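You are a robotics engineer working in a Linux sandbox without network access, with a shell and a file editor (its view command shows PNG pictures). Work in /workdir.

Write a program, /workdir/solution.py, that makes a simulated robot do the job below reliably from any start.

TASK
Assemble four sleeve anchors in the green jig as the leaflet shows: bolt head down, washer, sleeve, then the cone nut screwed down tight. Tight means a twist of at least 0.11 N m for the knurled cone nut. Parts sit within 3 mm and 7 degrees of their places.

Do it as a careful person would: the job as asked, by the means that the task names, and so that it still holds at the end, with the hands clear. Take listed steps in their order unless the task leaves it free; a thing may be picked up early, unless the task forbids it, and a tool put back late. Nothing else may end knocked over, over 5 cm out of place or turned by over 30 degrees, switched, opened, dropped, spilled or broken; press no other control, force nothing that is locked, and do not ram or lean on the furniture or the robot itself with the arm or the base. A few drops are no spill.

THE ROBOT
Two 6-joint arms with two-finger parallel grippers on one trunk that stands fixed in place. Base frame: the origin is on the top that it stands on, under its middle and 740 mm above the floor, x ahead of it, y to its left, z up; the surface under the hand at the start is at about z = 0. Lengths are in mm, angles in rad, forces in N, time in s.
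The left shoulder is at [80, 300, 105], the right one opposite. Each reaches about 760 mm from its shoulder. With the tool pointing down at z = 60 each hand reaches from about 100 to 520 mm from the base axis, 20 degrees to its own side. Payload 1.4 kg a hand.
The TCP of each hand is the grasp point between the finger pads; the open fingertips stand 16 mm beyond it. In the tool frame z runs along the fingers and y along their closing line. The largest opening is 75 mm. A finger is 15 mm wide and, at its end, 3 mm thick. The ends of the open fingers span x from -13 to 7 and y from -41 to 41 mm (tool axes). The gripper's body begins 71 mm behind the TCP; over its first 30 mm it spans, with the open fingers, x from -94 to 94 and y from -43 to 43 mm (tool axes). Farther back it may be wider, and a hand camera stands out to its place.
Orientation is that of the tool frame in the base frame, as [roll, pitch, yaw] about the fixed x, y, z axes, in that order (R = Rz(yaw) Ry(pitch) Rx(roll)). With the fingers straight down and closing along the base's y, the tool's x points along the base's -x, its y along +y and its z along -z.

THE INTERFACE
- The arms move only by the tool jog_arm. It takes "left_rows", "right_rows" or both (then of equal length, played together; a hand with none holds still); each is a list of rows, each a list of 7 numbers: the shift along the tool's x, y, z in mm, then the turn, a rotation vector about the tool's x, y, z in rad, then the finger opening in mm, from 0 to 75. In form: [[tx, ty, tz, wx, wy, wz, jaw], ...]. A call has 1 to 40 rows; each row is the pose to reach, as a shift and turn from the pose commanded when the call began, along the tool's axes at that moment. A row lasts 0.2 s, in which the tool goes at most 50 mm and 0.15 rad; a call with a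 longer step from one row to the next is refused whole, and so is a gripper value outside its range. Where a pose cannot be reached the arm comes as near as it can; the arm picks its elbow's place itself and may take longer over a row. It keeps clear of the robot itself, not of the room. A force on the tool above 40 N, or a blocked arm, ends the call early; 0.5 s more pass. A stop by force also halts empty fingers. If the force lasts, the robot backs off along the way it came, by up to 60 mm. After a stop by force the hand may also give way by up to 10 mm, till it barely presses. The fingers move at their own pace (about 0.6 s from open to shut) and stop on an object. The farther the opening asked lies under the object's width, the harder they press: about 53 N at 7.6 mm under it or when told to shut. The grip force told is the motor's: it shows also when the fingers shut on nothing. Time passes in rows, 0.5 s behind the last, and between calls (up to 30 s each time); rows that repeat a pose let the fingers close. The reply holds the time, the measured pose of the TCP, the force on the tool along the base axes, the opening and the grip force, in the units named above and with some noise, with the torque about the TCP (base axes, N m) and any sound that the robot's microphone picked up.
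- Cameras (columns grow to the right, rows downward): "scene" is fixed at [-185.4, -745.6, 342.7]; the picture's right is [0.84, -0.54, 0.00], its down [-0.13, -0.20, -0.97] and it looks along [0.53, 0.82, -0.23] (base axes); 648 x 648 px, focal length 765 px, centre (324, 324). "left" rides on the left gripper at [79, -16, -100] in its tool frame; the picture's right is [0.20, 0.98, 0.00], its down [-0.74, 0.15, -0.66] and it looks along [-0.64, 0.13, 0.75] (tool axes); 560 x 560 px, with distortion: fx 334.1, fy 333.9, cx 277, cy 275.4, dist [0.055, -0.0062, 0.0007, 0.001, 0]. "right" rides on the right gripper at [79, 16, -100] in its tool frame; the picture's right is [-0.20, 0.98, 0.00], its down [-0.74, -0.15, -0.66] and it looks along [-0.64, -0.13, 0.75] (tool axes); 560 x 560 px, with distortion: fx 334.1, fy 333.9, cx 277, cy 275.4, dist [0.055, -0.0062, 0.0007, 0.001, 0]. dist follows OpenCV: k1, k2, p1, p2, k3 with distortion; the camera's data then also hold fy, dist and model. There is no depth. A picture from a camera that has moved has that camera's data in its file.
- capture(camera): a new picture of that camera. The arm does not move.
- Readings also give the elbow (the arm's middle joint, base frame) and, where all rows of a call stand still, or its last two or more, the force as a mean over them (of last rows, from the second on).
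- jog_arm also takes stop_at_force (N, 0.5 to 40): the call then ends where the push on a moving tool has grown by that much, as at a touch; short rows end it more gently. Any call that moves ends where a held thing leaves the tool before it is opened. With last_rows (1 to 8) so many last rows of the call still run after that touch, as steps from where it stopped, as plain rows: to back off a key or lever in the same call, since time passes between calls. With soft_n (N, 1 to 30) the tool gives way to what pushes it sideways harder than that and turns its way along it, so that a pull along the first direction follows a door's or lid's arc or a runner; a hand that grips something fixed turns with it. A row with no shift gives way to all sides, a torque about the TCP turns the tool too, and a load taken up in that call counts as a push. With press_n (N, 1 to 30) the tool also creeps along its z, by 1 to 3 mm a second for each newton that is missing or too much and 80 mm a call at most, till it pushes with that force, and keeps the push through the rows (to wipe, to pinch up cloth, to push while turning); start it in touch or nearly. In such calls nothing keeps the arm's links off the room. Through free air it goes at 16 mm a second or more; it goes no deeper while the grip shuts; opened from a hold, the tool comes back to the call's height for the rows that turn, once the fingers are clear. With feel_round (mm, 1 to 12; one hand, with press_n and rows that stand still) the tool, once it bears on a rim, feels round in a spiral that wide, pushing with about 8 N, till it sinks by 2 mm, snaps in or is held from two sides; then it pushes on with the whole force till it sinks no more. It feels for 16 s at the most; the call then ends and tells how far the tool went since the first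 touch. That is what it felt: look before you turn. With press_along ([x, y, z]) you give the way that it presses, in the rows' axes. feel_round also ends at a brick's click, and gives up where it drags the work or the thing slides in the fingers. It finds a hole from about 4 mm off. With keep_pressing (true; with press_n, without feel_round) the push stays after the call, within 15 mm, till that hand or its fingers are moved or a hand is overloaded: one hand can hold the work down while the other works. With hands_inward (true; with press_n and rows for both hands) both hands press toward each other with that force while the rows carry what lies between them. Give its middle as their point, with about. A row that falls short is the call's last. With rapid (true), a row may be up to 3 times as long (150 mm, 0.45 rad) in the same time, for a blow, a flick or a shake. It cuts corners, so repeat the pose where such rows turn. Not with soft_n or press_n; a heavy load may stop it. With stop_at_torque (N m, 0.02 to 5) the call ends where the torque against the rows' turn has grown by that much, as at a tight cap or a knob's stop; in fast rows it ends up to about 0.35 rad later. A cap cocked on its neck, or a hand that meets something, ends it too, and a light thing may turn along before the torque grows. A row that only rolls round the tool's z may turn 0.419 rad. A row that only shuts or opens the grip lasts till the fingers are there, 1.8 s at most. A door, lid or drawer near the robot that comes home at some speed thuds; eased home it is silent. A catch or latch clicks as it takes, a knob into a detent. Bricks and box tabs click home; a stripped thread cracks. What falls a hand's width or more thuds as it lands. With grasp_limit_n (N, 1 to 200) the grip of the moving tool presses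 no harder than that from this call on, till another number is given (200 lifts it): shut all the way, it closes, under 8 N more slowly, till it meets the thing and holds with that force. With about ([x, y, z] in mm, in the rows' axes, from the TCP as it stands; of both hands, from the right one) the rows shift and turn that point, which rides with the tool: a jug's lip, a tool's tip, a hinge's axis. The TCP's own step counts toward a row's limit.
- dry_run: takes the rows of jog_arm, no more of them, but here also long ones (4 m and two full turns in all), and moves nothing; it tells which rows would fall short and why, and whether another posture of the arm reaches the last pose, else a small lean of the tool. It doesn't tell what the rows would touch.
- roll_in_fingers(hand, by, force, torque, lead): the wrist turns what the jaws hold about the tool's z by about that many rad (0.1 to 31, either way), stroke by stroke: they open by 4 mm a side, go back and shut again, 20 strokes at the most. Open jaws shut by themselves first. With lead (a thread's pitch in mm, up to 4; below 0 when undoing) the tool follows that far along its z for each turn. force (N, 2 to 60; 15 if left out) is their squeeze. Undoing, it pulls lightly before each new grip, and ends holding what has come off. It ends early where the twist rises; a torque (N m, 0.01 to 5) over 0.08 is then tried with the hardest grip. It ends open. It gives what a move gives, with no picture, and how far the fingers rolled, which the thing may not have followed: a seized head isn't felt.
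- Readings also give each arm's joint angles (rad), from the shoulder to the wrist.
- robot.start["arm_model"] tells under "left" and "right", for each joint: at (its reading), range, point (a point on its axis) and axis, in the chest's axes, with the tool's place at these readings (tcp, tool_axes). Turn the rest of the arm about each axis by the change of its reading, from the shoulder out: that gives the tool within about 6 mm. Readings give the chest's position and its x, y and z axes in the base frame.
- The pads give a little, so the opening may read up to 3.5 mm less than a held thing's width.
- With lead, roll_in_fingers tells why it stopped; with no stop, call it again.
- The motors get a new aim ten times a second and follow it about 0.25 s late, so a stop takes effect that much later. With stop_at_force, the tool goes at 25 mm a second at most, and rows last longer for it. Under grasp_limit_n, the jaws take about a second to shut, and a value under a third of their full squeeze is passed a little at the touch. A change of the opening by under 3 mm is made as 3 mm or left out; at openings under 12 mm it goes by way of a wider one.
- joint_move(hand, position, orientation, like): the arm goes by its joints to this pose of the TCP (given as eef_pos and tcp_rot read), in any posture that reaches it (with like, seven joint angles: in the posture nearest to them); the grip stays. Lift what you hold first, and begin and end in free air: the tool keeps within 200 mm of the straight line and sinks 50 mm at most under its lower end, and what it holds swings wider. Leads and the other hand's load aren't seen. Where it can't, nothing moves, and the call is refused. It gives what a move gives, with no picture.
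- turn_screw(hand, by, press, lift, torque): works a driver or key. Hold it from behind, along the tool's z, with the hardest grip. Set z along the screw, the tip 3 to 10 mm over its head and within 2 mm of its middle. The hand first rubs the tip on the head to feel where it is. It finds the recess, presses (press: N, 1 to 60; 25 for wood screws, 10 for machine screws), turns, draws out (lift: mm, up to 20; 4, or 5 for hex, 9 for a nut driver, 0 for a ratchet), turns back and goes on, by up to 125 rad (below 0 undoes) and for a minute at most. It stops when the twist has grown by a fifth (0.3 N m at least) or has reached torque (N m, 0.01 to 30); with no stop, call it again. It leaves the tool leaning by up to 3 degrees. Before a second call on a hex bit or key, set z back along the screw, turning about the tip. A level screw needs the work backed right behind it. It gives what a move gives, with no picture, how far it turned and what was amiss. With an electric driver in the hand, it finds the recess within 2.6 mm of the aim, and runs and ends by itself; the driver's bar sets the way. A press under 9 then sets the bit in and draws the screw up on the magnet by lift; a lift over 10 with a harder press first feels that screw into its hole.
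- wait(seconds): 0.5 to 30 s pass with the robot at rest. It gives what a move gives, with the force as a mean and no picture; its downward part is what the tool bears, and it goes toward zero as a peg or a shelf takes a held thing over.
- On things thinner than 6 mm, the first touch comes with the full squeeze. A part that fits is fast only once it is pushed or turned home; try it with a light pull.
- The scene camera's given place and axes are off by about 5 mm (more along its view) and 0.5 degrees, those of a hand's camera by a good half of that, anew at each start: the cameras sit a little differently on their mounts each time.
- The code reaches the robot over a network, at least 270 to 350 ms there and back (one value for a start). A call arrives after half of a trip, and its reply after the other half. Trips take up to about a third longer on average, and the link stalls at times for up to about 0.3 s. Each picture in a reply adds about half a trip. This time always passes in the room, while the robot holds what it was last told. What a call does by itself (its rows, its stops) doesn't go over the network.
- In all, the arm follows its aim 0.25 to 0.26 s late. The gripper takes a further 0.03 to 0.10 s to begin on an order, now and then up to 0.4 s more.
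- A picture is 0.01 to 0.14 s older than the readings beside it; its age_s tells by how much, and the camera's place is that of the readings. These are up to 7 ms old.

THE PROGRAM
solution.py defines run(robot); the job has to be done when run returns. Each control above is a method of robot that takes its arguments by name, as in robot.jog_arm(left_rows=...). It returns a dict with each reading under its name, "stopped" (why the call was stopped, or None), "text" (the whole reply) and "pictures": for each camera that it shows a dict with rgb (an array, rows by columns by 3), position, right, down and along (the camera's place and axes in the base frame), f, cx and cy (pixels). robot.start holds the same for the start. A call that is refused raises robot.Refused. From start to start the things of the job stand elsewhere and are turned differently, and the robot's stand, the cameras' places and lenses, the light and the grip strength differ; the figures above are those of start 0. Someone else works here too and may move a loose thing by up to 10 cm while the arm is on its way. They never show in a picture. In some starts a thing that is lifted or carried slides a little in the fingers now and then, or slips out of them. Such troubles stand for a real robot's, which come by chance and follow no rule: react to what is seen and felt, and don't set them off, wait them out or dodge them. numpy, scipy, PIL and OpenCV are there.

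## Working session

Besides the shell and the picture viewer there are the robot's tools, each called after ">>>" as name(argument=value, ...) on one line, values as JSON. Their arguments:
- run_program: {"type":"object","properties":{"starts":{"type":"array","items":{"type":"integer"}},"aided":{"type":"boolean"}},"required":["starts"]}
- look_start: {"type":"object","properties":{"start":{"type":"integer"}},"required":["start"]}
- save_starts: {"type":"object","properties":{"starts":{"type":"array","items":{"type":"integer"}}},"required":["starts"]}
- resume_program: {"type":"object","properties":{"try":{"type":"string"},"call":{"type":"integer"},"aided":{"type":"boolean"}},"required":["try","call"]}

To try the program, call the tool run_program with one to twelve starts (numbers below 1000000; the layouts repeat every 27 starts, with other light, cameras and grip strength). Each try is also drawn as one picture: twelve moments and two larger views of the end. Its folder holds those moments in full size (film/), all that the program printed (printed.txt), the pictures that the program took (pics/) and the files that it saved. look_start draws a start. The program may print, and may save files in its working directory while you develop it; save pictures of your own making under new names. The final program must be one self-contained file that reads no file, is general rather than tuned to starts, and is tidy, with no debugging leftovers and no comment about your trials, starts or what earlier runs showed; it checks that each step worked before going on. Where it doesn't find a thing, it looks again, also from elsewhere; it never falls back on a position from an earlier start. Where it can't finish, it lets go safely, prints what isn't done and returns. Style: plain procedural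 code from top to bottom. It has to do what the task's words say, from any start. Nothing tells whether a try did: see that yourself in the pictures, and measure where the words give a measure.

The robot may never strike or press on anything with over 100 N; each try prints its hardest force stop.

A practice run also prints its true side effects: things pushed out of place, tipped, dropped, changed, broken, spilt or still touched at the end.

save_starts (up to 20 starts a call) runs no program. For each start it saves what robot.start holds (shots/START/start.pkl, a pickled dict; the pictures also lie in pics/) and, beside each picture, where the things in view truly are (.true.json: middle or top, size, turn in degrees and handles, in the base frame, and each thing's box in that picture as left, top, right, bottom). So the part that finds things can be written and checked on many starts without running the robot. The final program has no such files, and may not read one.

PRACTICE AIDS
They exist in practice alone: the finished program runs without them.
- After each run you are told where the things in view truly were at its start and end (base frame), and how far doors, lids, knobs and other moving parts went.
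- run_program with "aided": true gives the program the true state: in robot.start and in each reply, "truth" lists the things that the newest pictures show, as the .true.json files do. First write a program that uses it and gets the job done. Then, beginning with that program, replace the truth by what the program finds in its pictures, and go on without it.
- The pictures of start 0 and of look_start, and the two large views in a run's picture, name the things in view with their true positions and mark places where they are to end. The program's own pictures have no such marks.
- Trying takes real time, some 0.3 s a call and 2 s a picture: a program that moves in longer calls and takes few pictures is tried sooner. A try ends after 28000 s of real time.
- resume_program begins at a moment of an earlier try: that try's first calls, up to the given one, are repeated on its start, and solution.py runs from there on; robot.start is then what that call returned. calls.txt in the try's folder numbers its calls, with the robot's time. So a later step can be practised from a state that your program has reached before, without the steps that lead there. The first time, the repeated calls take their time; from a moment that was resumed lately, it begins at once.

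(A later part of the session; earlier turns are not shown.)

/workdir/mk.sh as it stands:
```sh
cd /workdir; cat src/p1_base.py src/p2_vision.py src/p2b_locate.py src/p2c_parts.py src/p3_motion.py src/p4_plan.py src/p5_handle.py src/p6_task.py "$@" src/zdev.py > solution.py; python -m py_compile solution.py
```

```bash
cd /workdir; cat src/p4_plan.py src/p6_task.py
```

```text
# ---------------------------------------------------------------- choosing grips and poses
# A grip is a part's pose in the tool's frame. Ratings run from about 0.5 to 2; what can't be done has NEVER.

BITE = {"bolt": 66.0, "washer": 2.0, "sleeve": 45.0, "nut": 13.0}       # where on its axis a part is held
ENTRY = {"bolt": RIM, "washer": BOLT_TIP, "sleeve": BOLT_TIP, "nut": BOLT_TIP}
LET_GO = {"bolt": SEAT["bolt"] + 1, "washer": SEAT["washer"] + 14, "sleeve": SEAT["sleeve"] + 1.5, "nut": BOLT_TIP - 3}
HOVERS, LIFT = (20.0, 10.0), 38.0                                       # how high to stop over the jig, and over a part
NEVER = -9.0
ROUND = np.arange(0, 360, 10) * DEG

STRAIGHT = (0, 8, -8, 16, -16, 24, -24)                                 # pitches of grips, in degrees
REACHING = (32, 40, 48)
RAISING = (56, -55, 51, 61, -50, -60, 45, 68, -44, -68)
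LAYING = (90, -90, 76, -76, 104, -104, 120, -120)
TOPPLING = (130, -130, 140, -140, 120, -120)


def grip_for(kind, pitch, depth, lower=0.0):
    """With a pitch above 0, the tool has its camera's side down when the part is upright."""
    return frame(spin(Y, np.pi + pitch * DEG), [0, 0, depth]) @ frame(p=[0, 0, lower - BITE[kind]])


def grips_for(kind, pitches):
    """Grips at some pitches, each with a malus. A sleeve may be held low, for a socket that the arm can't get high above."""
    straight_on = abs(pitches[0]) < 45
    depths = (10.0, 12.5, 15.2) if kind == "washer" else (7.0, 10.5, 12.5) if straight_on else (10.5, 12.0, 13.0)
    choices = [(depth, 0.0) for depth in depths] + [(7.0, 22.0)] * (kind == "sleeve" and straight_on)
    return [(grip_for(kind, pitch, depth, lower), 0.012 * abs(abs(pitch) - abs(pitches[0])) + 0.06 * (depth - depths[0]) + lower / 60)
            for pitch in pitches for depth, lower in choices]


def standing_grip(kind, grip):
    """The grip to reckon with when a part is stood down. A nut rights itself, so the tool need not lean all the way."""
    pitch = np.arctan2(-grip[0, 2], -grip[2, 2])
    short = np.clip(abs(pitch) - 36 * DEG, 0, 17 * DEG) * (kind == "nut")
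    return nudged(grip, np.r_[0, 0, 0, 0, -np.sign(pitch) * short, 0], grip[:3, 3]) @ frame(p=-7.4 * np.sin(short) * Z)


def jaw_for(kind, play=12.0):
    return 2 * RADIUS[kind] + play


def raised(T, by):
    return shifted(T, np.multiply.outer(by, Z))


def holding(pose, angles, grip):
    """The tool's poses that hold a part at a pose, turned about the part's axis."""
    return pose @ frame(spin(Z, angles)) @ inv(grip)


def turns_about(pose, grip):
    """The angles by which a grip may be turned about a part: any if it stands, else those that keep the jaws level."""
    if abs(pose[2, 2]) > 0.7:
        return ROUND
    angles = np.arange(0, 360, 1) * DEG
    return angles[holding(pose, angles, grip)[:, 2, 2].argmin()] + np.array([0, -8, 8]) * DEG


def rate_poses(hand, poses, stages, blocks):
    """Rate poses of the tool. Each stage is a height above the pose, an opening and a load."""
    flat = poses.reshape(-1, 4, 4)
    postures, rooms = zip(*[motor_angles(hand, raised(flat, rise)) for rise, _, _ in stages])
    room, table, things = np.min(rooms, 0), np.full(len(flat), 25.0), np.full(len(flat), 25.0)
    fit = room > 0.035
    for q, (_, opening, load) in zip(postures, stages):
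        if fit.any():
            clear = clearances(hand, q[fit], tool_balls(hand, opening, load), blocks, 13.0)
            table[fit], things[fit] = np.minimum(table[fit], clear[:, 0]), np.minimum(things[fit], clear[:, 1:].min(1))
            fit &= (table > 3.2) & (things > 2.0)
    rating = np.minimum(things, 12) / 8 + np.minimum(room, 0.16) * 3 - np.maximum(6 - table, 0) * 0.1
    return np.where(fit, rating, NEVER).reshape(poses.shape[:-2])


def blocks_but(hand, parts):
    """The obstacles without some parts, and without the other arm, which makes way."""
    return [box for box in obstacles(hand) if box["owner"] not in HANDS and not any(box["owner"] is part for part in parts)]


def rate_rests(hand, kind, poses, grip, jaw, blocks, every=1):
    """Rate taking up or setting down a part at poses that differ in place and yaw. Gives angles and ratings."""
    angles = turns_about(poses[0], grip)[::every]
    tools = holding(poses[:, None], angles, grip)
    stages = [(0, jaw, None), (12, jaw, None), (25, jaw, None), (LIFT, jaw, (kind, grip))]
    return angles, rate_poses(hand, tools, stages, blocks) - 0.03 * np.abs(tools[..., 2, 1]) / DEG


def rate_round(hand, part, socket, grip, rises, load=None):
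    """Rate the tool at each angle of ROUND about a socket, at some heights above where it lets a part go."""
    kind, stack = part["kind"], [below for below in stack_of(socket).values() if below is not part]
    tools, jaw = holding(socket_pose(socket, LET_GO[kind]), ROUND, grip), jaw_for(kind, 9)
    ratings = rate_poses(hand, tools, [(rise, jaw, load) for rise in rises], blocks_but(hand, [part] + stack))
    if stack and ratings.max() > 0 and load is None:
        own = [box for below in stack for box in part_blocks(below, below["pose"])]
        ratings[feasible(hand, tools, tool_balls(hand, jaw + 4), own, 0.0)[1] < 2] = NEVER
    return ratings


def rate_seats(hand, part, socket, grip):
    """Rate seating a part at each angle of ROUND. The camera has to see enough of the jig, and a nut needs room to turn."""
    kind, top = part["kind"], ENTRY[part["kind"]] - LET_GO[part["kind"]]
    ratings = rate_round(hand, part, socket, grip, np.linspace(0, top, int(top / 20) + 2))
    if ratings.max() < 0:
        return ratings
    ratings = np.min([np.roll(ratings, k) for k in range(4 if kind == "nut" else 1)], 0)
    high, low = (rate_round(hand, part, socket, grip, [top + hover], (kind, grip)) for hover in HOVERS)
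    cameras = holding(socket_pose(socket, ENTRY[kind] + HOVERS[0]), ROUND, grip) @ CAMERA_MOUNT[hand]
    seen = apply(inv(cameras), apply(fixture_pose("jig"), grid(np.linspace(-100, 100, 9), [-33, 0, 33], [22])))
    across, down = np.moveaxis(seen[..., :2] / np.maximum(seen[..., 2:], 1), -1, 0)
    share = ((np.abs(across) < 0.8) & (down > -0.8) & (down < 0)).mean(-1)
    return np.where(share > 0.25, np.minimum(ratings, np.maximum(high, low - 0.3)) - 1.5 * np.maximum(0.7 - share, 0), NEVER)


def ways_to_take(part, pitches):
    """The ways to take a part with grips at some pitches, the best first. Where it is crowded, it may be held off centre."""
    kind, pose, ways = part["kind"], part["pose"], []
    poses = [pose, turned_over(kind, pose)] if kind == "sleeve" and not upright(pose) else [pose]
    blocks = {hand: blocks_but(hand, [part]) for hand in HANDS}
    for aside in (0.0, 3.0, -3.0):
        for hand, pose, (grip, malus) in product(HANDS, poses, grips_for(kind, pitches)):
            grip = shifted(grip, aside * X)
            for jaw, tight in ((jaw_for(kind), 0.0), (jaw_for(kind, 6.5), 0.35)):
                angles, (ratings,) = rate_rests(hand, kind, pose[None], grip, jaw, blocks[hand])
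                if ratings.max() > -1:
                    ratings += world["random"].normal(size=len(angles)) * 0.08 * world["troubles"] - malus - tight - abs(aside) / 15
                    ways.append(dict(part=part, pose=pose, hand=hand, grip=grip, jaw=jaw, angles=angles, ratings=ratings))
                if ratings.max() > 1.2 - malus:
                    break
        if any(way["ratings"].max() > 0.9 for way in ways):
            break
    return sorted(ways, key=lambda way: -way["ratings"].max())


def chosen(way, ratings, rests=None):
    """A way at the best of its angles. rests are the places to set the part down at, if it is not to be seated."""
    k = (ratings + 0.2 * way["ratings"]).argmax()
    return dict(way, grip=way["grip"] @ frame(spin(Z, -way["angles"][k])), rating=ratings[k], rests=rests)


def plan_seating(part, socket):
    """The best way to take a standing part straight into a socket, or None."""
    best = None
    for way in ways_to_take(part, STRAIGHT):
        if best is None or way["ratings"].max() > best["rating"]:
            seats = rate_seats(way["hand"], part, socket, way["grip"])
            seats = np.tile(seats.reshape(6, 6).max(0), 6) if part["kind"] == "bolt" else seats.max()
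            plan = chosen(way, np.minimum(way["ratings"], seats + min(way["ratings"].max() - 1.9, 0) / 3))
            if plan["rating"] > (-0.5 if best is None else best["rating"]):
                best = plan
    return best


def free_spots(part, socket):
    """Bare places on the table where a part can rest for a while, each with a malus."""
    points = np.pad(TABLE, ((0, 0), (0, 1)), constant_values=10.0)
    room = np.min([block_distance(box, points) for box in blocks_but("left", [part])[1:]], 0)
    origin = socket_pose(socket, 0) if part["pose"] is None else part["pose"]
    way = sum(np.linalg.norm(TABLE - pose[:2, 3], axis=1) for pose in (origin, socket_pose(socket, 0)))
    malus = 0.001 * (way - way.min()) + 0.012 * np.maximum(55 - room, 0) + 0.9 * ~world["bare"]
    spots = []
    for k in np.argsort(malus):
        if room[k] > 24 and len(spots) < 60 and all(np.linalg.norm(TABLE[k] - TABLE[j]) > 25 for j in spots):
            spots.append(k)
    return TABLE[spots], malus[spots]


def rests_for(part, socket, standing):
    """Poses on the table for a part, each rated by how well it can go on from there: into the socket, or upright."""
    kind = part["kind"]
    spots, malus = free_spots(part, socket)
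    if standing:
        poses = flat_pose(*spots.T, 0 * malus)
        grips = [grip_for(kind, pitch, 15.2 if kind == "washer" else 7.0, 22.0 * (kind == "sleeve")) for pitch in (0, 8, 16)]
    else:
        yaws = np.tile(np.arange(0, 360, 30) * DEG, len(spots))
        poses, malus = flat_pose(*np.repeat(spots, 12, 0).T, yaws) @ lying_pose(kind), np.repeat(malus, 12)
        grips = [grip_for(kind, pitch, 12.0) for pitch in RAISING[:2]]
    onward = np.full(len(poses), -2.0)
    for hand in HANDS:
        for grip in grips:
            limit = rate_seats(hand, part, socket, grip).max() if standing else 2.0
            if limit > 0:
                ratings = rate_rests(hand, kind, poses, grip, jaw_for(kind), blocks_but(hand, [part]), 3)[1]
                onward = np.maximum(onward, np.minimum(ratings.max(1), limit))
    return dict(poses=poses, ratings=onward - malus, standing=standing)


def rate_puts(hand, part, grip, rests):
    """For each resting place the best pose of the tool to set a part down at, and its rating."""
    kind = part["kind"]
    grip = standing_grip(kind, grip) if rests["standing"] else grip
    angles, ratings = rate_rests(hand, kind, rests["poses"], grip, jaw_for(kind), blocks_but(hand, [part]), 2)
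    best = ratings.max(1)
    return rests["poses"] @ frame(spin(Z, angles[ratings.argmax(1)])), np.where(best > 0, (best + rests["ratings"]) / 2, NEVER)


def plan_relay(part, socket, pitches, standing):
    """The best way to take a part and set it down where it is easier to go on from, or None."""
    ways, best, tried = ways_to_take(part, pitches), None, 0
    rests = rests_for(part, socket, standing) if ways else None
    for way in ways:
        if best is None or way["ratings"].max() > best["rating"] and tried < 6:
            put = rate_puts(way["hand"], part, way["grip"], rests)[1].max()
            plan, tried = chosen(way, np.minimum(way["ratings"], put + min(way["ratings"].max() - 1.9, 0) / 3), rests), tried + 1
            if plan["rating"] > (-1.2 if best is None else best["rating"]):
                best = plan
    return best


def plan_move(kind, socket):
    """The next move that brings one of the loose parts of a kind nearer to a socket: the first good one, or the best."""
    loose = [part for part in world["parts"] if part["kind"] == kind and part["socket"] is None]
    loose.sort(key=lambda part: (not upright(part["pose"]), np.linalg.norm(part["pose"][:3, 3] - socket_pose(socket, 0)[:3, 3])))
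    plans = []
    for stage in range(3):
        for part in loose:
            if upright(part["pose"]) and stage < 2:
                plan = plan_relay(part, socket, STRAIGHT + REACHING, True) if stage else plan_seating(part, socket)
            elif abs(part["pose"][2, 2]) < 0.7 and stage > 0:
                plan = plan_relay(part, socket, *((RAISING, True) if stage == 1 else (LAYING, False)))
            else:
                plan = plan_relay(part, socket, TOPPLING, False) if stage == 2 and not upright(part["pose"]) else None
            if plan is not None:
                plans.append((plan["rating"] - 0.45 * stage - (stage == 2 and part.get("laid", False)), plan))
            if plans and max(merit for merit, _ in plans) > 1.05 - 0.35 * stage:
                return max(plans, key=lambda pair: pair[0])[1]
    if not plans:
        raise Trouble("no %s can be taken" % kind)
    return max(plans, key=lambda pair: pair[0])[1]


def plan_strokes(socket):
    """The hand that can turn farthest round a socket, and the angles at which its strokes begin and end."""
    grip, angles, strokes = grip_for("nut", 0, 7.0), np.arange(0, -720, -5) * DEG, []
    for hand in HANDS:
        tools = holding(socket_pose(socket, SEAT["nut"] - 1), angles, grip)
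        stages = [(rise, jaw_for("nut"), None) for rise in (0, 12)]
        fit = rate_poses(hand, tools, stages, blocks_but(hand, stack_of(socket).values())) > 0.9
        for first, end in np.flatnonzero(np.diff(np.r_[False, fit, False])).reshape(-1, 2):
            strokes.append((end - first, hand, angles[first], angles[end - 1]))
    if not strokes or max(strokes)[0] < 9:
        raise Trouble("no hand can turn the nut")
    return max(strokes)[1:]


# ---------------------------------------------------------------- finding things

FIRST_LOOKS = np.array([[240, 380], [240, 130], [240, -170]])
SWEEP = grid([130, 250, 360], np.arange(-560, 561, 140))


def find_fixtures(names, targets):
    """Look at one target after another till the named fixtures have shown, and at each from three sides."""
    views, names = [], set(names)
    for target in targets:
        world["hints"] = []
        views += look_at(target, 330, 0.0)
        for hint in world["hints"][:2]:
            views += look_at(hint, 330, 0.5)
        while shown := sorted(names & {name for view in views for name in view["fixtures"]}):
            names.remove(shown[0])
            for heading in (-0.9, 0.9, 0.0):
                views += look_at(fixture_pose(shown[0])[:2, 3], 310, heading)
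        if not names:
            break
    return views


def search_parts(views, near):
    """Find the parts that are not known in some pictures, and then in new ones, in ever wider rounds about a place."""
    def find_in(views):
        for kind in KINDS:
            home = "rack" if kind in ("bolt", "washer") else "board"
            place = fixture_pose(home)[:2, 3] if count_of(kind) < 3 else near
            find_parts(sorted(views, key=lambda view: np.linalg.norm(footprint(view) - place))[:5], kind)
        return len(world["parts"]) + world["gone"] >= 16

    around = [near + 110 * np.array([np.cos(angle), np.sin(angle)]) for angle in np.arange(5) * 0.8 * np.pi]
    for target in around + sorted(SWEEP, key=lambda target: np.linalg.norm(target - near)):
        if find_in(views):
            return
        views = look_at(target, 280, world["random"].uniform(-1, 1))
    find_in(views)
    world["gone"] = 16 - len(world["parts"])


def footprint(view):
    """The place on the table in the middle of what a picture shows of it."""
    camera = view["pose"]
    ray = camera[:3, :3] @ [0, -0.45, 1]
    return camera[:2, 3] - ray[:2] * camera[2, 3] / min(ray[2], -0.3)


def survey():
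    """Find the fixtures, the leaflet, the bare table and all parts. Till then the hands keep high."""
    for hand in HANDS:
        arms[hand]["mounted"] = calibrate_mount(make_view(hand, world["robot"].start["pictures"][hand]))
    views = find_fixtures(FIXTURES, np.vstack([FIRST_LOOKS, sorted(SWEEP, key=lambda target: abs(target[0] - 250))]))
    if "jig" not in world["found"]:
        raise Trouble("the jig was not found")
    for hand in HANDS[::-1]:
        for heading in (0.6, -0.6, 0.0):
            own = [view["fixtures"] for view in views if view["hand"] == hand and view["fixtures"]]
            if len(own) < 4 or not any("jig" in names for names in own):
                views += look_at(fixture_pose("jig")[:2, 3], 310, heading, [hand])
    for view in views:
        locate(view, learn=False)
    find_leaflet(views)
    world["bare"] = find_bare_table(views)
    search_parts(views, fixture_pose("board")[:2, 3])
    say("survey", len(views), world["state"][48:], [(part["kind"], *middle(part["kind"], part["pose"]).round().tolist()) for part in world["parts"]])
    world["ceiling"] = 0.0


def take_stock(near):
    """Look over a place where something went wrong, and bring what is known up to date."""
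    world["ceiling"] = TALLEST
    loosen(1.5)
    views = look_at(near, 290, -0.5) + look_at(near, 290, 0.5)
    for name in FIXTURES:
        if any(name in view["missed"] for view in views) and not any(name in view["fixtures"] for view in views):
            place = fixture_pose(name)[:2, 3]
            views += find_fixtures([name], place + np.array([[0, 0], [0, 110], [0, -110], [-90, 0], [90, 0]]))
    for view in views:
        locate(view, learn=False)
    for part in sorted(world["parts"], key=lambda part: -KINDS.index(part["kind"])):
        if part["pose"] is None or part["socket"] is not None and len(stack_of(part["socket"])) > KINDS.index(part["kind"]) + 1:
            continue
        close = [view for view in views if np.linalg.norm(footprint(view) - part["pose"][:2, 3]) < 150]
        pose, good, shown = fit_either_way(close, part["kind"], part["pose"], 2.0, part)
        say("stock", part["kind"], part["socket"], middle(part["kind"], pose).round(), round(good, 2), round(shown, 2))
        if shown > 0.8 and (good < 0.45 if part["socket"] is None else not sits(close, part)):
            forget(part)
        elif good > 0.55 and part["socket"] is None:
            part["pose"] = pose
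    search_parts(views, near)
    world["ceiling"] = 0.0


# ---------------------------------------------------------------- the job

def get_clear():
    """Bring the hands up after a trouble. Gives the place on the table where the working hand was."""
    hand = min(HANDS, key=lambda hand: true_pose(hand)[2, 3] + 500 * arms[hand]["parked"])
    arm, near = arms[hand], true_pose(hand)[:2, 3]
    for other in arms.values():
        if other["held"] is not None and other["opening"] < 2 * RADIUS[other["held"]["kind"]] - 6:
            forget(other["held"])
            other["held"] = None
    if arm["held"] is None and arm["jaw"] < arm["opening"] + 2:
        set_jaw(hand, max(arm["opening"] + 10, 28))
    rise_clear(hand, TALLEST + 32 + (0 if arm["held"] is None else BITE[arm["held"]["kind"]]))
    return near


def set_aside(hand, socket):
    """Put the held part on the table: standing if the grip allows, else lying."""
    part = arms[hand]["held"]
    choices = [rests_for(part, socket, standing) for standing in (True, False)[:1 + (part["kind"] != "washer")]]
    put_down(hand, max(choices, key=lambda rests: rate_puts(hand, part, part["grip"], rests)[1].max() + rests["standing"]))


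def advance(kind, socket, may_seat):
    """Make one move toward having a kind of part in a socket."""
    holder = next((hand for hand in HANDS if arms[hand]["held"] is not None), None)
    if holder is not None:
        part = arms[holder]["held"]
        if may_seat and part["kind"] == kind and rate_seats(holder, part, socket, part["grip"]).max() > 0.2:
            return seat(holder, socket)
        return set_aside(holder, socket)
    if kind in stack_of(socket):
        return screw_down(socket)
    plan = plan_move(kind, socket)
    take(plan)
    return seat(plan["hand"], socket) if plan["rests"] is None else put_down(plan["hand"], plan["rests"])


def next_job(given_up):
    """The first step of the leaflet that is not done: a kind of part and a socket. None if there is none."""
    for kind in KINDS:
        for socket in range(4):
            part = stack_of(socket).get(kind)
            if socket not in given_up and (part is None or kind == "nut" and "twist" not in part):
                return kind, socket
    return None


def assemble(refused):
    """Work through the leaflet. A step that goes wrong is tried again after a new look, up to a point."""
    given_up, moves, troubles, lost_at, checks = set(), {}, {}, None, 0
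    while (job := next_job(given_up)) is not None or checks < 3:
        try:
            if lost_at is not None:
                lost_at = None
                take_stock(get_clear())
            elif job is None:
                take_stock(fixture_pose("jig")[:2, 3])
                checks += 1 if next_job(given_up) else 3
            else:
                moves[job], world["troubles"] = moves.get(job, 0) + 1, troubles.get(job, 0)
                advance(*job, world["troubles"] % 3 < 2)
        except (Trouble, refused) as trouble:
            print("trouble:", trouble)
            say("TROUBLE", trouble)
            lost_at, troubles[job] = True, troubles.get(job, 0) + 1
        if troubles.get(job, 0) > 7 or moves.get(job, 0) > 16:
            if job is None:
                return
            given_up.add(job[1])


def run(robot):
    set_up(robot)
    try:
        survey()
        assemble(robot.Refused)
    except (Trouble, robot.Refused) as trouble:
        print("trouble:", trouble)
    for hand in HANDS:
        for _ in range(3):
            try:
                if arms[hand]["held"] is not None:
                    set_aside(hand, 0)
                park(hand)
            except (Trouble, robot.Refused) as trouble:
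                print("trouble:", trouble)
    for socket in range(4):
        stack = stack_of(socket)
        missing = [kind for kind in KINDS if kind not in stack]
        if missing:
            print("anchor %d is not done: it has no %s" % (socket + 1, ", ".join(missing)))
        elif "twist" not in stack["nut"]:
            print("anchor %d is not done: its nut is not tight" % (socket + 1))
        else:
            print("anchor %d is done, tightened to %.2f N m" % (socket + 1, stack["nut"]["twist"]))
```

```bash
cd /workdir; cat src/p5_handle.py; cat dev.py mkres.py
```

```text
# ---------------------------------------------------------------- handling

GRIP_FORCE, HARDEST = 25.0, 200.0
LEAD = 1.75 / (2 * np.pi)       # mm for each rad that the nut turns
TWISTS = (0.2, 0.2, 0.17, 0.14)  # N m to tighten with; less is asked only if the fingers slip before they reach it


def set_jaw(hand, jaw, force=GRIP_FORCE):
    return play(hand, [aimed(hand)], jaw, free=False, grasp_limit_n=force)


def miss_at(hand, T, point):
    """How far a point that rides with the tool is from where the pose T would have it."""
    return spot(true_pose(hand), point) - spot(T, point)


def settle(hand, T, point, within, rise=10.0):
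    """Come down to the pose T, anew if need be, till a point that rides with the tool is within so many mm."""
    for attempt in range(5):
        here = true_pose(hand, aimed(hand))
        over = raised(T, max(min(here[2, 3] - T[2, 3], 25), rise))
        path = np.vstack([straight(hand, here, over, 4)[0], straight(hand, over, T, 8)[0]])
        play(hand, paced(hand, path, 7.0))
        miss = miss_at(hand, T, point)
        say("settle", attempt, miss)
        if np.hypot(*miss[:2]) < within * (1 + 0.25 * attempt) and abs(miss[2]) < 1.6 + 0.2 * attempt:
            return
    if np.linalg.norm(miss) > 4:
        raise Trouble("the hand does not come to its place")


def rise_clear(hand, height, jaw=None):
    """Lift the tool straight up till its TCP is at a height, or as near to that as the arm can."""
    here = true_pose(hand, aimed(hand))
    rises = np.arange(max(height - here[2, 3], 0), 0, -8.0)
    rises = rises[motor_angles(hand, raised(here, rises))[1] > 0.01] if len(rises) else rises
    if len(rises):
        glide(hand, raised(here, rises[0]), 12.0, jaw)


def come_near(hand, T, jaw=None):
    """On the way to a low pose, stop where the hand is still above all things, and look. Gives the view, or None."""
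    make_way(hand)
    balls = tool_balls(hand, jaw or arms[hand]["opening"], load_of(hand))
    way, lowest = unit(Z - T[:3, 2]), (apply(T, balls[:, :3])[:, 2] - balls[:, 3]).min()
    poses = shifted(T, np.outer([1, 0.8, 0.6, 0.4], way) * (TALLEST - lowest) / way[2])
    clear = feasible(hand, poses, balls, obstacles(hand), 0.01)[1]
    if lowest > TALLEST - 15 or clear.max() < 3:
        return None
    travel(hand, poses[np.argmax(clear >= 3)], jaw)
    return look(hand)


def check_part(view, part, shift, least):
    """Fit a resting part to a picture and note its pose. It is forgotten if it isn't where it should show."""
    kind = part["kind"]
    pose, good, shown = fit_either_way([view], kind, part["pose"], shift, part)
    say("check", kind, view["fixtures"], view["missed"], gap(part["pose"], pose)[:3], round(good, 2), round(shown, 2))
    if shown > 0.5 and good < least:
        forget(part)
        raise Trouble("the %s is not where it was" % kind)
    if good > 0.5:
        flipped, part["pose"] = pose[:3, 2] @ part["pose"][:3, 2] < 0, pose
        if flipped:
            raise Trouble("the nut points the other way")


def check_grip(hand, view, shift, pitch):
    """See how the held part lies in the fingers. Gives how far its lower end is from where it was thought."""
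    part = arms[hand]["held"]
    grip, good = fit_grip(view, part, shift, pitch)
    if good < 0.62:
        grip, good = max((grip, good), fit_grip(view, part, 4.0, 10 * DEG), key=lambda fit: fit[1])
    change = gap(part["grip"], grip)
    say("grip", change[:3], change[3:] / DEG, round(good, 2), "open", arms[hand]["opening"])
    if good < 0.45:
        raise Trouble("the %s does not show well in the fingers" % part["kind"])
    part["grip"] = grip
    return np.linalg.norm(change[:3])


def take(plan):
    """Look at a part from above, pick it up and see how it lies in the fingers."""
    hand, part, jaw = plan["hand"], plan["part"], plan["jaw"]
    kind, arm, part["pose"] = part["kind"], arms[hand], plan["pose"]
    say("TAKE", hand, kind, middle(kind, part["pose"]).round(), "pitch", round(np.arctan2(-plan["grip"][0, 2], -plan["grip"][2, 2]) / DEG), "rating", round(plan["rating"], 2), "relay" if plan["rests"] else "")

    def tool_pose():
        if abs(part["pose"][2, 2]) < 0.7:
            return part["pose"] @ inv(plan["grip"])
        return shifted(plan["pose"], middle(kind, part["pose"]) - middle(kind, plan["pose"])) @ inv(plan["grip"])

    view = come_near(hand, raised(tool_pose(), LIFT), jaw + 14)
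    if view is not None:
        check_part(view, part, 3.0, 0.4)
    travel(hand, raised(tool_pose(), LIFT), jaw + 14)
    check_part(look(hand), part, 2.0, 0.5)
    T, arm["jaw"] = tool_pose(), jaw
    settle(hand, T, [0, 0, 8], 1.3)
    if kind == "washer" and spot(plan["grip"], BITE[kind] * Z)[2] > 15:
        glide(hand, raised(T, -3.0), 3.0, free=False)
    grip = inv(true_pose(hand)) @ part["pose"]
    set_jaw(hand, 0)
    say("shut", arm["opening"], miss_at(hand, T, [0, 0, 8]), arm["force"])
    if not -4 < arm["opening"] - 2 * RADIUS[kind] < 1.5:
        raise Trouble("the fingers missed the %s" % kind)
    part.update(pose=None, grip=shifted(grip, -Y * spot(grip, BITE[kind] * Z)[1]))
    arm["held"] = part
    glide(hand, raised(T, LIFT), 8.0, free=False)
    check_grip(hand, look(hand), 1.0, 3 * DEG)


def put_down(hand, rests):
    """Set the held part on the table at the best of some resting places, and see that it stays there."""
    part = arms[hand]["held"]
    kind = part["kind"]
    goals, ratings = rate_puts(hand, part, part["grip"], rests)
    if ratings.max() < -3:
        raise Trouble("there is no place for the %s" % kind)
    goal = goals[ratings.argmax()]
    say("PUT", hand, kind, middle(kind, goal).round(), "standing" if rests["standing"] else "lying", round(ratings.max(), 2))

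    def tool_pose():
        return goal @ inv(standing_grip(kind, part["grip"]) if rests["standing"] else part["grip"])

    make_way(hand)
    travel(hand, raised(tool_pose(), LIFT))
    check_grip(hand, look(hand), 0.7, 2 * DEG)
    T, point = tool_pose(), part["grip"][:3, 3]
    glide(hand, raised(T, -2.5), 5.0, free=False)
    miss = miss_at(hand, T, point)
    say("put", miss, arms[hand]["force"])
    if miss[2] > 5:
        raise Trouble("the %s does not reach the table" % kind)
    if miss[2] > -1.5:
        glide(hand, raised(T, miss[2] - 0.5), 3.0, free=False)
    part.update(pose=shifted(goal, miss_at(hand, T, point) * [1, 1, 0]), laid=not rests["standing"])
    arms[hand]["held"] = None
    set_jaw(hand, jaw_for(kind))
    glide(hand, raised(T, LIFT), 8.0)
    check_part(look(hand), part, 2.0, 0.5)


def check_jig(view):
    if view is not None and "jig" not in view["fixtures"]:
        raise Trouble("the jig does not show where it was")


def bolt_offset(view, socket):
    """How far the tip of the bolt in a socket stands aside from the socket's axis."""
    bolt = stack_of(socket).get("bolt")
    if bolt is None:
        return np.zeros(3)
    pose, good, shown = fit_part([view], "bolt", bolt["pose"], 0.3, bolt, 0.9 * DEG)
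    offset = (spot(pose, LENGTH["bolt"] * Z) - socket_pose(socket, 0)[:3, 3]) * [1, 1, 0]
    say("bolt under", offset, round(good, 2), round(shown, 2))
    return offset * (good > 0.55 and np.linalg.norm(offset) > 0.6)


def turn_about(hand, axis, grip, angles, heights, pace=0.13, **options):
    """Turn the tool about an upright axis, from one angle and height of the gripped part to another."""
    angles, heights = np.linspace(*angles, 40), np.linspace(*heights, 40)
    path = motor_angles(hand, holding(raised(axis, heights), angles, grip))[0]
    return play(hand, paced(hand, np.vstack([aimed(hand), path]), 10.0, pace), free=False, **options)


def seat(hand, socket):
    """Put the held part into a socket or over the bolt in it, and see that it sits."""
    arm, part = arms[hand], arms[hand]["held"]
    kind, entry = part["kind"], ENTRY[part["kind"]]
    ratings = rate_seats(hand, part, socket, part["grip"]) + world["random"].normal(size=36) * 0.08 * world["troubles"]
    ratings -= 0.1 * effort(hand, motor_angles(hand, holding(socket_pose(socket, entry), ROUND, part["grip"]))[0])
    every = 6 if kind == "bolt" else 1
    if ratings[::every].max() < -1:
        raise Trouble("the socket is out of reach")
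    angle, offset = ROUND[::every][ratings[::every].argmax()], np.zeros(3)
    say("SEAT", hand, kind, socket, round(ratings[::every].max(), 2))

    def tool_at(height):
        return holding(shifted(socket_pose(socket, height), offset), angle, part["grip"])

    hover = entry + HOVERS[int(motor_angles(hand, tool_at(entry + HOVERS[0]))[1] < 0.03)]
    view = come_near(hand, tool_at(hover))
    if view is not None and "jig" in view["missed"]:
        check_jig(view)
    travel(hand, tool_at(hover))
    inside = max(entry - 6, LET_GO[kind])
    for _ in range(3):
        view = look(hand)
        check_jig(view)
        check_grip(hand, view, 0.6, 1.5 * DEG)
        offset = bolt_offset(view, socket)
        settle(hand, tool_at(entry + 4), part["grip"][:3, 3], 0.8)
        glide(hand, tool_at(inside), 3.5, free=False)
        check_grip(hand, look(hand), 1.0, 1.5 * DEG)
        end = local_points(socket_pose(socket, 0), spot(true_pose(hand), part["grip"][:3, 3]))
        say("inside", end - [0, 0, inside], arm["force"])
        if end[2] < entry - (0.6 if kind == "nut" else 3) and np.hypot(*end[:2]) < 3.5:
            break
        glide(hand, tool_at(hover), 8.0, free=False)
    else:
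        raise Trouble("the %s does not go in" % kind)
    if kind == "nut":
        fit = np.roll(rate_round(hand, part, socket, part["grip"], [0]) > 0.6, -round(angle / ROUND[1]))[::-1]
        turn = ROUND[max(np.argmin(np.r_[fit[:12], False]), 3)]
        turn_about(hand, shifted(socket_pose(socket, 0), offset), part["grip"], (angle, angle - turn), (inside, inside), 0.08)
        say("first turn", round(turn, 2))
        height = end[2] - turn * LEAD
    else:
        offset, height = np.zeros(3), SEAT[kind]
        glide(hand, tool_at(LET_GO[kind]), 9.0, free=False)
        say("down", miss_at(hand, tool_at(LET_GO[kind]), part["grip"][:3, 3]), arm["force"])
        if miss_at(hand, tool_at(LET_GO[kind]), part["grip"][:3, 3])[2] > 5:
            raise Trouble("the %s sticks on its way down" % kind)
    part.update(pose=socket_pose(socket, height), socket=socket)
    arm["held"] = None
    set_jaw(hand, jaw_for(kind, 9))
    rise_clear(hand, TALLEST + 32)
    if not sits([look(hand)], part):
        raise Trouble("the %s does not show in its place" % kind)


def sits(views, part):
    """Whether pictures show a part in its place in the jig. A nut may be anywhere on the thread; its height is noted."""
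    kind, axis = part["kind"], socket_pose(part["socket"], 0)
    pose, good, shown = fit_part(views, kind, part["pose"], 0.8, part, 1.5 * DEG, 1.5)
    place = local_points(axis, middle(kind, pose)) - [0, 0, SEAT[kind] + LENGTH[kind] / 2]
    lean = np.arccos(min(pose[2, 2], 1))
    say("sits", kind, place, round(lean / DEG, 1), round(good, 2), round(shown, 2))
    if good < 0.5 or np.hypot(*place[:2]) > 2.5 or lean > 5 * DEG or not -2 < place[2] < (12 if kind == "nut" else 2):
        return False
    part["pose"] = socket_pose(part["socket"], SEAT[kind] + place[2] * (kind == "nut"))
    return True


def screw_down(socket):
    """Run a nut down, stroke by stroke, and tighten it till two strokes in a row stop at the twist asked for."""
    nut, grip, jaw = stack_of(socket)["nut"], grip_for("nut", 0, 7.0), jaw_for("nut")
    hand, first, last = plan_strokes(socket)
    say("SCREW", hand, socket, round(first - last, 2))

    def tool_at(rise):
        return holding(raised(nut["pose"], rise), first, grip)

    make_way(hand)
    travel(hand, tool_at(18), jaw + 6)
    arms[hand]["jaw"], stops, slips, stalls = jaw, 0, 0, 0
    while slips < len(TWISTS) and stalls < 4:
        before, view = nut["pose"][2, 3], look(hand)
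        if not sits([view], nut):
            raise Trouble("the nut does not show on its bolt")
        height, axis, miss = nut["pose"][2, 3], socket_pose(socket, 0), miss_at(hand, tool_at(0), 7 * Z)
        if np.hypot(*miss[:2]) > 1.8 or abs(miss[2]) > 2.5:
            settle(hand, tool_at(0), 7 * Z, 1.3, 5.0)
        left = max(height - SEAT["nut"], 0)
        down, hard = left < 0.45, left < 0.45 or stalls > 1
        set_jaw(hand, 0, HARDEST if hard else GRIP_FORCE)
        if not -4 < arms[hand]["opening"] - 2 * RADIUS["nut"] < 1.5:
            raise Trouble("the fingers missed the nut")
        twist = TWISTS[slips] + np.clip(-arms[hand]["torque"][2], 0, 0.05) if hard else 0.11
        sink = min(left, (first - last) * LEAD)
        reply = turn_about(hand, axis, grip, (first, last), (height - 0.7, height - 0.7 - sink), 0.06 if down else 0.13, stop_at_torque=twist)
        held = inv(axis) @ true_pose(hand) @ grip
        now = first - (first - np.arctan2(held[1, 0], held[0, 0]) + 0.5) % (2 * np.pi) + 0.5
        bound = "torque grew" in (reply["stopped"] or "")
        say("stroke", round(height, 2), "turned", round(first - now, 2), "hard" if hard else "", "BOUND" if bound else "", miss, held[:3, 3], arms[hand]["force"], arms[hand]["torque"])
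        set_jaw(hand, jaw)
        nut["pose"] = socket_pose(socket, max(height - (first - now) * LEAD, SEAT["nut"]))
        down = nut["pose"][2, 3] < SEAT["nut"] + 0.8
        stops = stops + 1 if hard and bound and down and (stops == 0 or first - now < 1.2) else int(hard and bound and down)
        slips += hard and not bound and left < 0.45 and first - last > left / LEAD + 1.5
        stalls += not down and (bound or height > before + 0.7)
        if stops == 2:
            nut["twist"] = TWISTS[slips]
            rise_clear(hand, TALLEST + 32)
            return
        turn_about(hand, axis, grip, (now, first), (height - sink, nut["pose"][2, 3]))
    raise Trouble("the nut does not come tight")
import pickle,types,sys,time,glob,copy,os,json
for _f in ['p1_base','p2_vision','p2b_locate','p2c_parts','p3_motion','p4_plan','p5_handle','p6_task']:
    try: _s=open(f'/workdir/src/{_f}.py').read()
    except FileNotFoundError: continue
    exec(compile(_s,f'/workdir/src/{_f}.py','exec'))
from mont import mont
np.set_printoptions(precision=2,suppress=True,linewidth=190)
def say(*a): pass
def rgb_of(run,i,cam): return cv2.imread(f'/workdir/runs/{run}/pics/{i:03d}_{cam}.png')[...,::-1].copy()
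def load(run):
    """start (with rgb), log, captures, final world"""
    st,L,W=pickle.load(open(f'/workdir/runs/{run}/log.pkl','rb'))[:3];out=[]
    for c in st['pictures']:
        if os.path.exists(f'/workdir/runs/{run}/pics/000_{c}.png'): st['pictures'][c]['rgb']=rgb_of(run,0,c)
    prev=st;names=sorted(int(os.path.basename(f)[:3]) if os.path.basename(f)[3]=='_' else int(os.path.basename(f)[:4]) for f in glob.glob(f'/workdir/runs/{run}/pics/*.png'));names=[n for n in names if n>0]
    for i,e in enumerate(L):
        if e['name']=='capture':
            c=e['args']['camera'];out.append(dict(e['reply']['pictures'][c],hand=c,read=prev,truth=e['reply'].get('truth'),i=names[len(out)],call=i+1,snap=e['snap'],run=run))
        elif 'left_eef_pos' in e['reply']: prev=e['reply']
    return st,L,out,W
def pic(c): return dict(c,rgb=rgb_of(c['run'],c['i'],c['hand']))
def restore(c):
    w,a=copy.deepcopy(c['snap']);world.clear();world.update(w);arms.clear();arms.update(a);return make_view(c['hand'],pic(c))
def truths(st,caps):
    T={}
    for tr in [st.get('truth')]+[c['truth'] for c in caps]:
        for t in tr or []: T.setdefault(t['name'],{})[tuple(t['centre'])]=t
    return T
def drawv(view,sets,zoom=2,box=None):
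    im=cv2.resize(view['rgb'][...,::-1],None,fx=zoom,fy=zoom,interpolation=cv2.INTER_CUBIC)
    for uv,col in sets:
        for u in uv: cv2.circle(im,tuple(int(round(((x+.5)*zoom-.5)*8)) for x in u),6,col,-1,cv2.LINE_AA,3)
    if box is not None: im=im[max(box[1],0)*zoom:box[3]*zoom,max(box[0],0)*zoom:box[2]*zoom]
    return im
def overlay(view,zoom=2,box=(0,0,560,300)):
    sets=[];cam=view['pose']
    for n in world['found']: sets.append((visible_edges(view,SHAPES[n],inv(cam)@fixture_pose(n),screens_for(view,cam,n))[1],(0,0,255) if n in view.get('fixtures',[]) else (255,0,255)))
    for p in world['parts']:
        if p['pose'] is not None: sets.append((visible_edges(view,SHAPES[p['kind']],inv(cam)@p['pose'],screens_for(view,cam,p))[1],(255,0,0)))
    h=view['held']
    if h is not None: sets.append((visible_edges(view,SHAPES[h['kind']],inv(view['mount'])@h['grip'],screens_for(view,None,h))[1],(0,255,0)))
    return drawv(view,sets,zoom,box)
def tile(ims,cols,out):
    h=max(i.shape[0] for i in ims);w=max(i.shape[1] for i in ims);M=np.zeros((h*((len(ims)+cols-1)//cols),w*cols,3),np.uint8)
    for k,i in enumerate(ims): M[k//cols*h:k//cols*h+i.shape[0],k%cols*w:k%cols*w+i.shape[1]]=i
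    cv2.imwrite(out,M)
def label(im,s): cv2.putText(im,str(s),(4,16),0,.55,(0,0,255),1,cv2.LINE_AA);return im
def cached(run):
    st,L,caps,W=load(run);w,a,out=pickle.load(open(f'/workdir/v/cache_{run}.pkl','rb'));world.clear();world.update(w);arms.clear();arms.update(a);V=[]
    for c,o in zip(caps,out):
        note_reading(c['read']);v=make_view(c['hand'],pic(c));v.update(o,i=c['i']);V.append(v)
    return V,truths(st,caps)
"""mkres.py RUN CALL EXTRA...: solution.py that restores the program's state from before capture number CALL of RUN (EXTRA defines resumed(robot))"""
import sys,pickle,base64,zlib,subprocess
run,call=sys.argv[1],int(sys.argv[2])
st,L,W=pickle.load(open(f'/workdir/runs/{run}/log.pkl','rb'))[:3]
off=st.get('offset',0)
e=L[call-1-off];assert e['name']=='capture',e['name']
open('/workdir/src/_res.py','w').write('\nimport base64,zlib,pickle\n_RESUME=(%d,%r)\n'%(call,base64.b64encode(zlib.compress(pickle.dumps(e['snap'])))))
subprocess.run(['bash','/workdir/mk.sh','src/_res.py']+sys.argv[3:])
```

```bash
cd /workdir; bash mk.sh
```

```text
(no output)
```

>>> run_program(starts=[0,1,4,6], aided=true)

```text
start 0: the program ran to its end; ended at 1293 s after 546 calls; force stops 0; side effects: none; picture: runs/014_start0/film.png
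truly, at the start (base frame, mm): anchor jig middle [191.0, 95.0, 14.0], turned 173.0 degrees; hex bolt middle [299.0, 371.0, 52.0], turned -94.0 degrees; broad washer middle [235.0, 375.0, 23.0], turned -94.0 degrees; anchor sleeve middle [337.0, -218.0, 29.0], turned -134.0 degrees; hex bolt middle [295.0, 314.0, 52.0], turned -94.0 degrees; broad washer middle [231.0, 318.0, 23.0], turned -94.0 degrees; anchor sleeve middle [233.0, -243.0, 41.0], turned -164.0 degrees; hex bolt middle [290.0, 257.0, 52.0], turned -94.0 degrees; broad washer middle [227.0, 262.0, 23.0], turned -94.0 degrees; anchor sleeve middle [277.0, -270.0, 41.0], turned -155.0 degrees; hex bolt middle [286.0, 200.0, 52.0], turned -94.0 degrees; broad washer middle [222.0, 205.0, 23.0], turned -94.0 degrees; knurled cone nut middle [224.0, -285.0, 22.0], turned 135.0 degrees; knurled cone nut middle [335.0, -305.0, 9.0], turned -92.0 degrees; knurled cone nut middle [334.0, -169.0, 10.0], turned -108.0 degrees; knurled cone nut middle [334.0, -278.0, 10.0], turned -62.0 degrees
truly, at the end (base frame, mm): anchor jig middle [191.0, 95.0, 14.0], turned 173.0 degrees; hex bolt middle [265.0, 85.0, 60.0], turned -129.0 degrees; broad washer middle [265.0, 85.0, 30.0], turned -107.0 degrees; anchor sleeve middle [215.0, 91.0, 61.0], turned -71.0 degrees; hex bolt middle [216.0, 92.0, 60.0], turned -67.0 degrees; broad washer middle [215.0, 91.0, 30.0], turned -152.0 degrees; anchor sleeve middle [166.0, 97.0, 61.0], turned -179.0 degrees; hex bolt middle [166.0, 98.0, 60.0], turned -71.0 degrees; broad washer middle [167.0, 99.0, 30.0], turned -47.0 degrees; anchor sleeve middle [266.0, 85.0, 61.0], turned -79.0 degrees; hex bolt middle [117.0, 105.0, 60.0], turned -69.0 degrees; broad washer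 middle [116.0, 105.0, 30.0], turned -126.0 degrees; anchor sleeve middle [116.0, 104.0, 61.0], turned -158.0 degrees; knurled cone nut middle [374.0, -54.0, 10.0], turned -30.0 degrees; knurled cone nut middle [117.0, 105.0, 100.0], turned 167.0 degrees; knurled cone nut middle [166.0, 98.0, 100.0], turned -12.0 degrees
trouble: the fingers missed the nut
trouble: the nut has left the fingers
trouble: the nut has left the fingers
trouble: no nut can be taken
trouble: no nut can be taken
trouble: no nut can be taken
trouble: no nut can be taken
trouble: no nut can be taken
trouble: no nut can be taken
trouble: no nut can be taken
trouble: no nut can be taken
trouble: no nut can be taken
trouble: no nut can be taken
trouble: no nut can be taken
trouble: no nut can be taken
trouble: no nut can be taken
trouble: no nut can be taken
trouble: no nut can be taken
anchor 1 is done, tightened to 0.20 N m
anchor 2 is done, tightened to 0.20 N m
anchor 3 is not done: it has no nut
anchor 4 is not done: it has no nut
cpu 206 calls 546

start 1: the program ran to its end; ended at 1498 s after 612 calls; force stops 0; side effects: none; picture: runs/014_start1/film.png
truly, at the start (base frame, mm): anchor jig middle [217.0, 129.0, 14.0], turned -115.0 degrees; hex bolt middle [304.0, 459.0, 52.0], turned -93.0 degrees; broad washer middle [240.0, 462.0, 23.0], turned -93.0 degrees; anchor sleeve middle [308.0, -209.0, 41.0], turned 62.0 degrees; hex bolt middle [301.0, 402.0, 52.0], turned -93.0 degrees; broad washer middle [237.0, 405.0, 23.0], turned -93.0 degrees; anchor sleeve middle [336.0, -147.0, 29.0], turned -107.0 degrees; hex bolt middle [298.0, 345.0, 52.0], turned -93.0 degrees; broad washer middle [234.0, 348.0, 23.0], turned -93.0 degrees; anchor sleeve middle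 [259.0, -216.0, 41.0], turned -31.0 degrees; hex bolt middle [296.0, 288.0, 52.0], turned -93.0 degrees; broad washer middle [232.0, 291.0, 23.0], turned -93.0 degrees; anchor sleeve middle [233.0, -110.0, 41.0], turned -147.0 degrees; knurled cone nut middle [251.0, -71.0, 22.0], turned -19.0 degrees; knurled cone nut middle [180.0, -90.0, 9.0], turned -87.0 degrees; knurled cone nut middle [259.0, -157.0, 22.0], turned -173.0 degrees
truly, at the end (base frame, mm): anchor jig middle [217.0, 129.0, 14.0], turned -115.0 degrees; hex bolt middle [249.0, 197.0, 60.0], turned -58.0 degrees; broad washer middle [248.0, 198.0, 30.0], turned 103.0 degrees; anchor sleeve middle [249.0, 197.0, 61.0], turned 36.0 degrees; hex bolt middle [228.0, 152.0, 60.0], turned -58.0 degrees; broad washer middle [227.0, 152.0, 30.0], turned -46.0 degrees; anchor sleeve middle [207.0, 106.0, 61.0], turned -77.0 degrees; hex bolt middle [206.0, 106.0, 60.0], turned -59.0 degrees; broad washer middle [206.0, 107.0, 30.0], turned -17.0 degrees; anchor sleeve middle [228.0, 152.0, 61.0], turned 7.0 degrees; broad washer middle [185.0, 61.0, 30.0], turned -148.0 degrees; anchor sleeve middle [186.0, 61.0, 61.0], turned -160.0 degrees; knurled cone nut middle [185.0, 61.0, 100.0], turned -2.0 degrees; knurled cone nut middle [228.0, 152.0, 100.0], turned 140.0 degrees; knurled cone nut middle [206.0, 106.0, 100.0], turned 116.0 degrees; knurled cone nut middle [249.0, 197.0, 100.0], turned 81.0 degrees
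trouble: the sleeve has left the fingers
anchor 1 is done, tightened to 0.20 N m
anchor 2 is done, tightened to 0.20 N m
anchor 3 is done, tightened to 0.20 N m
anchor 4 is done, tightened to 0.20 N m
cpu 101 calls 612

start 4: the program ran to its end; ended at 1379 s after 554 calls; force stops 0; side effects: none; picture: runs/014_start4/film.png
truly, at the start (base frame, mm): anchor jig middle [257.0, 157.0, 14.0], turned 41.0 degrees; hex bolt middle [269.0, 490.0, 52.0], turned -73.0 degrees; broad washer middle [208.0, 470.0, 23.0], turned -73.0 degrees; anchor sleeve middle [297.0, -140.0, 41.0], turned -16.0 degrees; hex bolt middle [286.0, 435.0, 52.0], turned -73.0 degrees; broad washer middle [225.0, 416.0, 23.0], turned -73.0 degrees; anchor sleeve middle [358.0, -205.0, 9.0], turned 90.0 degrees; hex bolt middle [303.0, 381.0, 52.0], turned -73.0 degrees; broad washer middle [242.0, 362.0, 23.0], turned -73.0 degrees; anchor sleeve middle [266.0, -87.0, 41.0], turned 107.0 degrees; hex bolt middle [320.0, 326.0, 52.0], turned -73.0 degrees; broad washer middle [259.0, 307.0, 23.0], turned -73.0 degrees; anchor sleeve middle [346.0, -271.0, 9.0], turned -136.0 degrees; knurled cone nut middle [228.0, -44.0, 22.0], turned -90.0 degrees; knurled cone nut middle [339.0, -153.0, 10.0], turned 150.0 degrees; knurled cone nut middle [315.0, -79.0, 22.0], turned -139.0 degrees
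truly, at the end (base frame, mm): anchor jig middle [257.0, 157.0, 14.0], turned 41.0 degrees; hex bolt middle [314.0, 206.0, 60.0], turned -83.0 degrees; broad washer middle [314.0, 206.0, 30.0], turned -58.0 degrees; anchor sleeve middle [238.0, 142.0, 61.0], turned 43.0 degrees; hex bolt middle [276.0, 174.0, 60.0], turned -79.0 degrees; broad washer middle [276.0, 174.0, 30.0], turned -132.0 degrees; anchor sleeve middle [314.0, 206.0, 61.0], turned -46.0 degrees; hex bolt middle [238.0, 141.0, 60.0], turned -143.0 degrees; broad washer middle [238.0, 141.0, 30.0], turned -26.0 degrees; anchor sleeve middle [201.0, 108.0, 61.0], turned 154.0 degrees; broad washer middle [200.0, 108.0, 30.0], turned -136.0 degrees; anchor sleeve middle [346.0, -271.0, 9.0], turned -136.0 degrees; knurled cone nut middle [200.0, 108.0, 100.0], turned 136.0 degrees; knurled cone nut middle [314.0, 206.0, 100.0], turned -77.0 degrees; knurled cone nut middle [238.0, 141.0, 100.0], turned 179.0 degrees; knurled cone nut middle [274.0, -210.0, 22.0], turned -79.0 degrees
trouble: the arm did not get there: None
trouble: the arm did not get there: None
trouble: the sleeve does not reach the table
trouble: the sleeve does not reach the table
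trouble: the sleeve does not reach the table
trouble: the arm did not get there: None
trouble: the sleeve does not reach the table
trouble: the arm did not get there: None
trouble: the arm did not get there: None
anchor 1 is done, tightened to 0.20 N m
anchor 2 is done, tightened to 0.20 N m
anchor 3 is not done: it has no sleeve, nut
anchor 4 is done, tightened to 0.20 N m
cpu 113 calls 554

start 6: the program ran to its end; ended at 1558 s after 666 calls; force stops 0; side effects: none; picture: runs/014_start6/film.png
truly, at the start (base frame, mm): anchor jig middle [247.0, 140.0, 14.0], turned -80.0 degrees; broad washer middle [182.0, 466.0, 23.0], turned -71.0 degrees; anchor sleeve middle [274.0, -287.0, 9.0], turned 0.0 degrees; anchor sleeve middle [270.0, -131.0, 41.0], turned -100.0 degrees; hex bolt middle [279.0, 379.0, 52.0], turned -71.0 degrees; broad washer middle [219.0, 358.0, 23.0], turned -71.0 degrees; anchor sleeve middle [329.0, -110.0, 29.0], turned 102.0 degrees; hex bolt middle [298.0, 325.0, 52.0], turned -71.0 degrees; broad washer middle [237.0, 304.0, 23.0], turned -71.0 degrees; anchor sleeve middle [332.0, -163.0, 29.0], turned 43.0 degrees; knurled cone nut middle [255.0, -265.0, 9.0], turned -178.0 degrees; knurled cone nut middle [341.0, -70.0, 9.0], turned 96.0 degrees; knurled cone nut middle [250.0, -186.0, 22.0], turned -141.0 degrees; knurled cone nut middle [224.0, -66.0, 22.0], turned -90.0 degrees; anchor leaflet middle [482.0, 155.0, 133.0], turned -92.0 degrees; hex bolt board middle [240.0, 396.0, 14.0], turned -71.0 degrees
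truly, at the end (base frame, mm): anchor jig middle [247.0, 140.0, 14.0], turned -80.0 degrees; hex bolt middle [260.0, 66.0, 60.0], turned -21.0 degrees; broad washer middle [261.0, 67.0, 30.0], turned -178.0 degrees; anchor sleeve middle [260.0, 67.0, 61.0], turned -147.0 degrees; hex bolt middle [251.0, 115.0, 60.0], turned -143.0 degrees; broad washer middle [251.0, 115.0, 30.0], turned 148.0 degrees; anchor sleeve middle [243.0, 166.0, 61.0], turned -86.0 degrees; hex bolt middle [243.0, 165.0, 60.0], turned -143.0 degrees; broad washer middle [243.0, 165.0, 30.0], turned -93.0 degrees; anchor sleeve middle [233.0, 214.0, 61.0], turned 53.0 degrees; hex bolt middle [234.0, 214.0, 60.0], turned -144.0 degrees; broad washer middle [233.0, 214.0, 30.0], turned -79.0 degrees; anchor sleeve middle [252.0, 115.0, 61.0], turned 1.0 degrees; knurled cone nut middle [251.0, 115.0, 100.0], turned 101.0 degrees; knurled cone nut middle [374.0, -119.0, 10.0], turned 55.0 degrees; knurled cone nut middle [243.0, 165.0, 100.0], turned 109.0 degrees
trouble: the nut is not where it was
trouble: the nut is not where it was
trouble: the nut has left the fingers
trouble: no nut can be taken
trouble: no nut can be taken
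trouble: no nut can be taken
trouble: no nut can be taken
trouble: no nut can be taken
trouble: no nut can be taken
trouble: no nut can be taken
anchor 1 is done, tightened to 0.20 N m
anchor 2 is done, tightened to 0.20 N m
anchor 3 is done, tightened to 0.20 N m
anchor 4 is not done: it has no nut
cpu 183 calls 666
```

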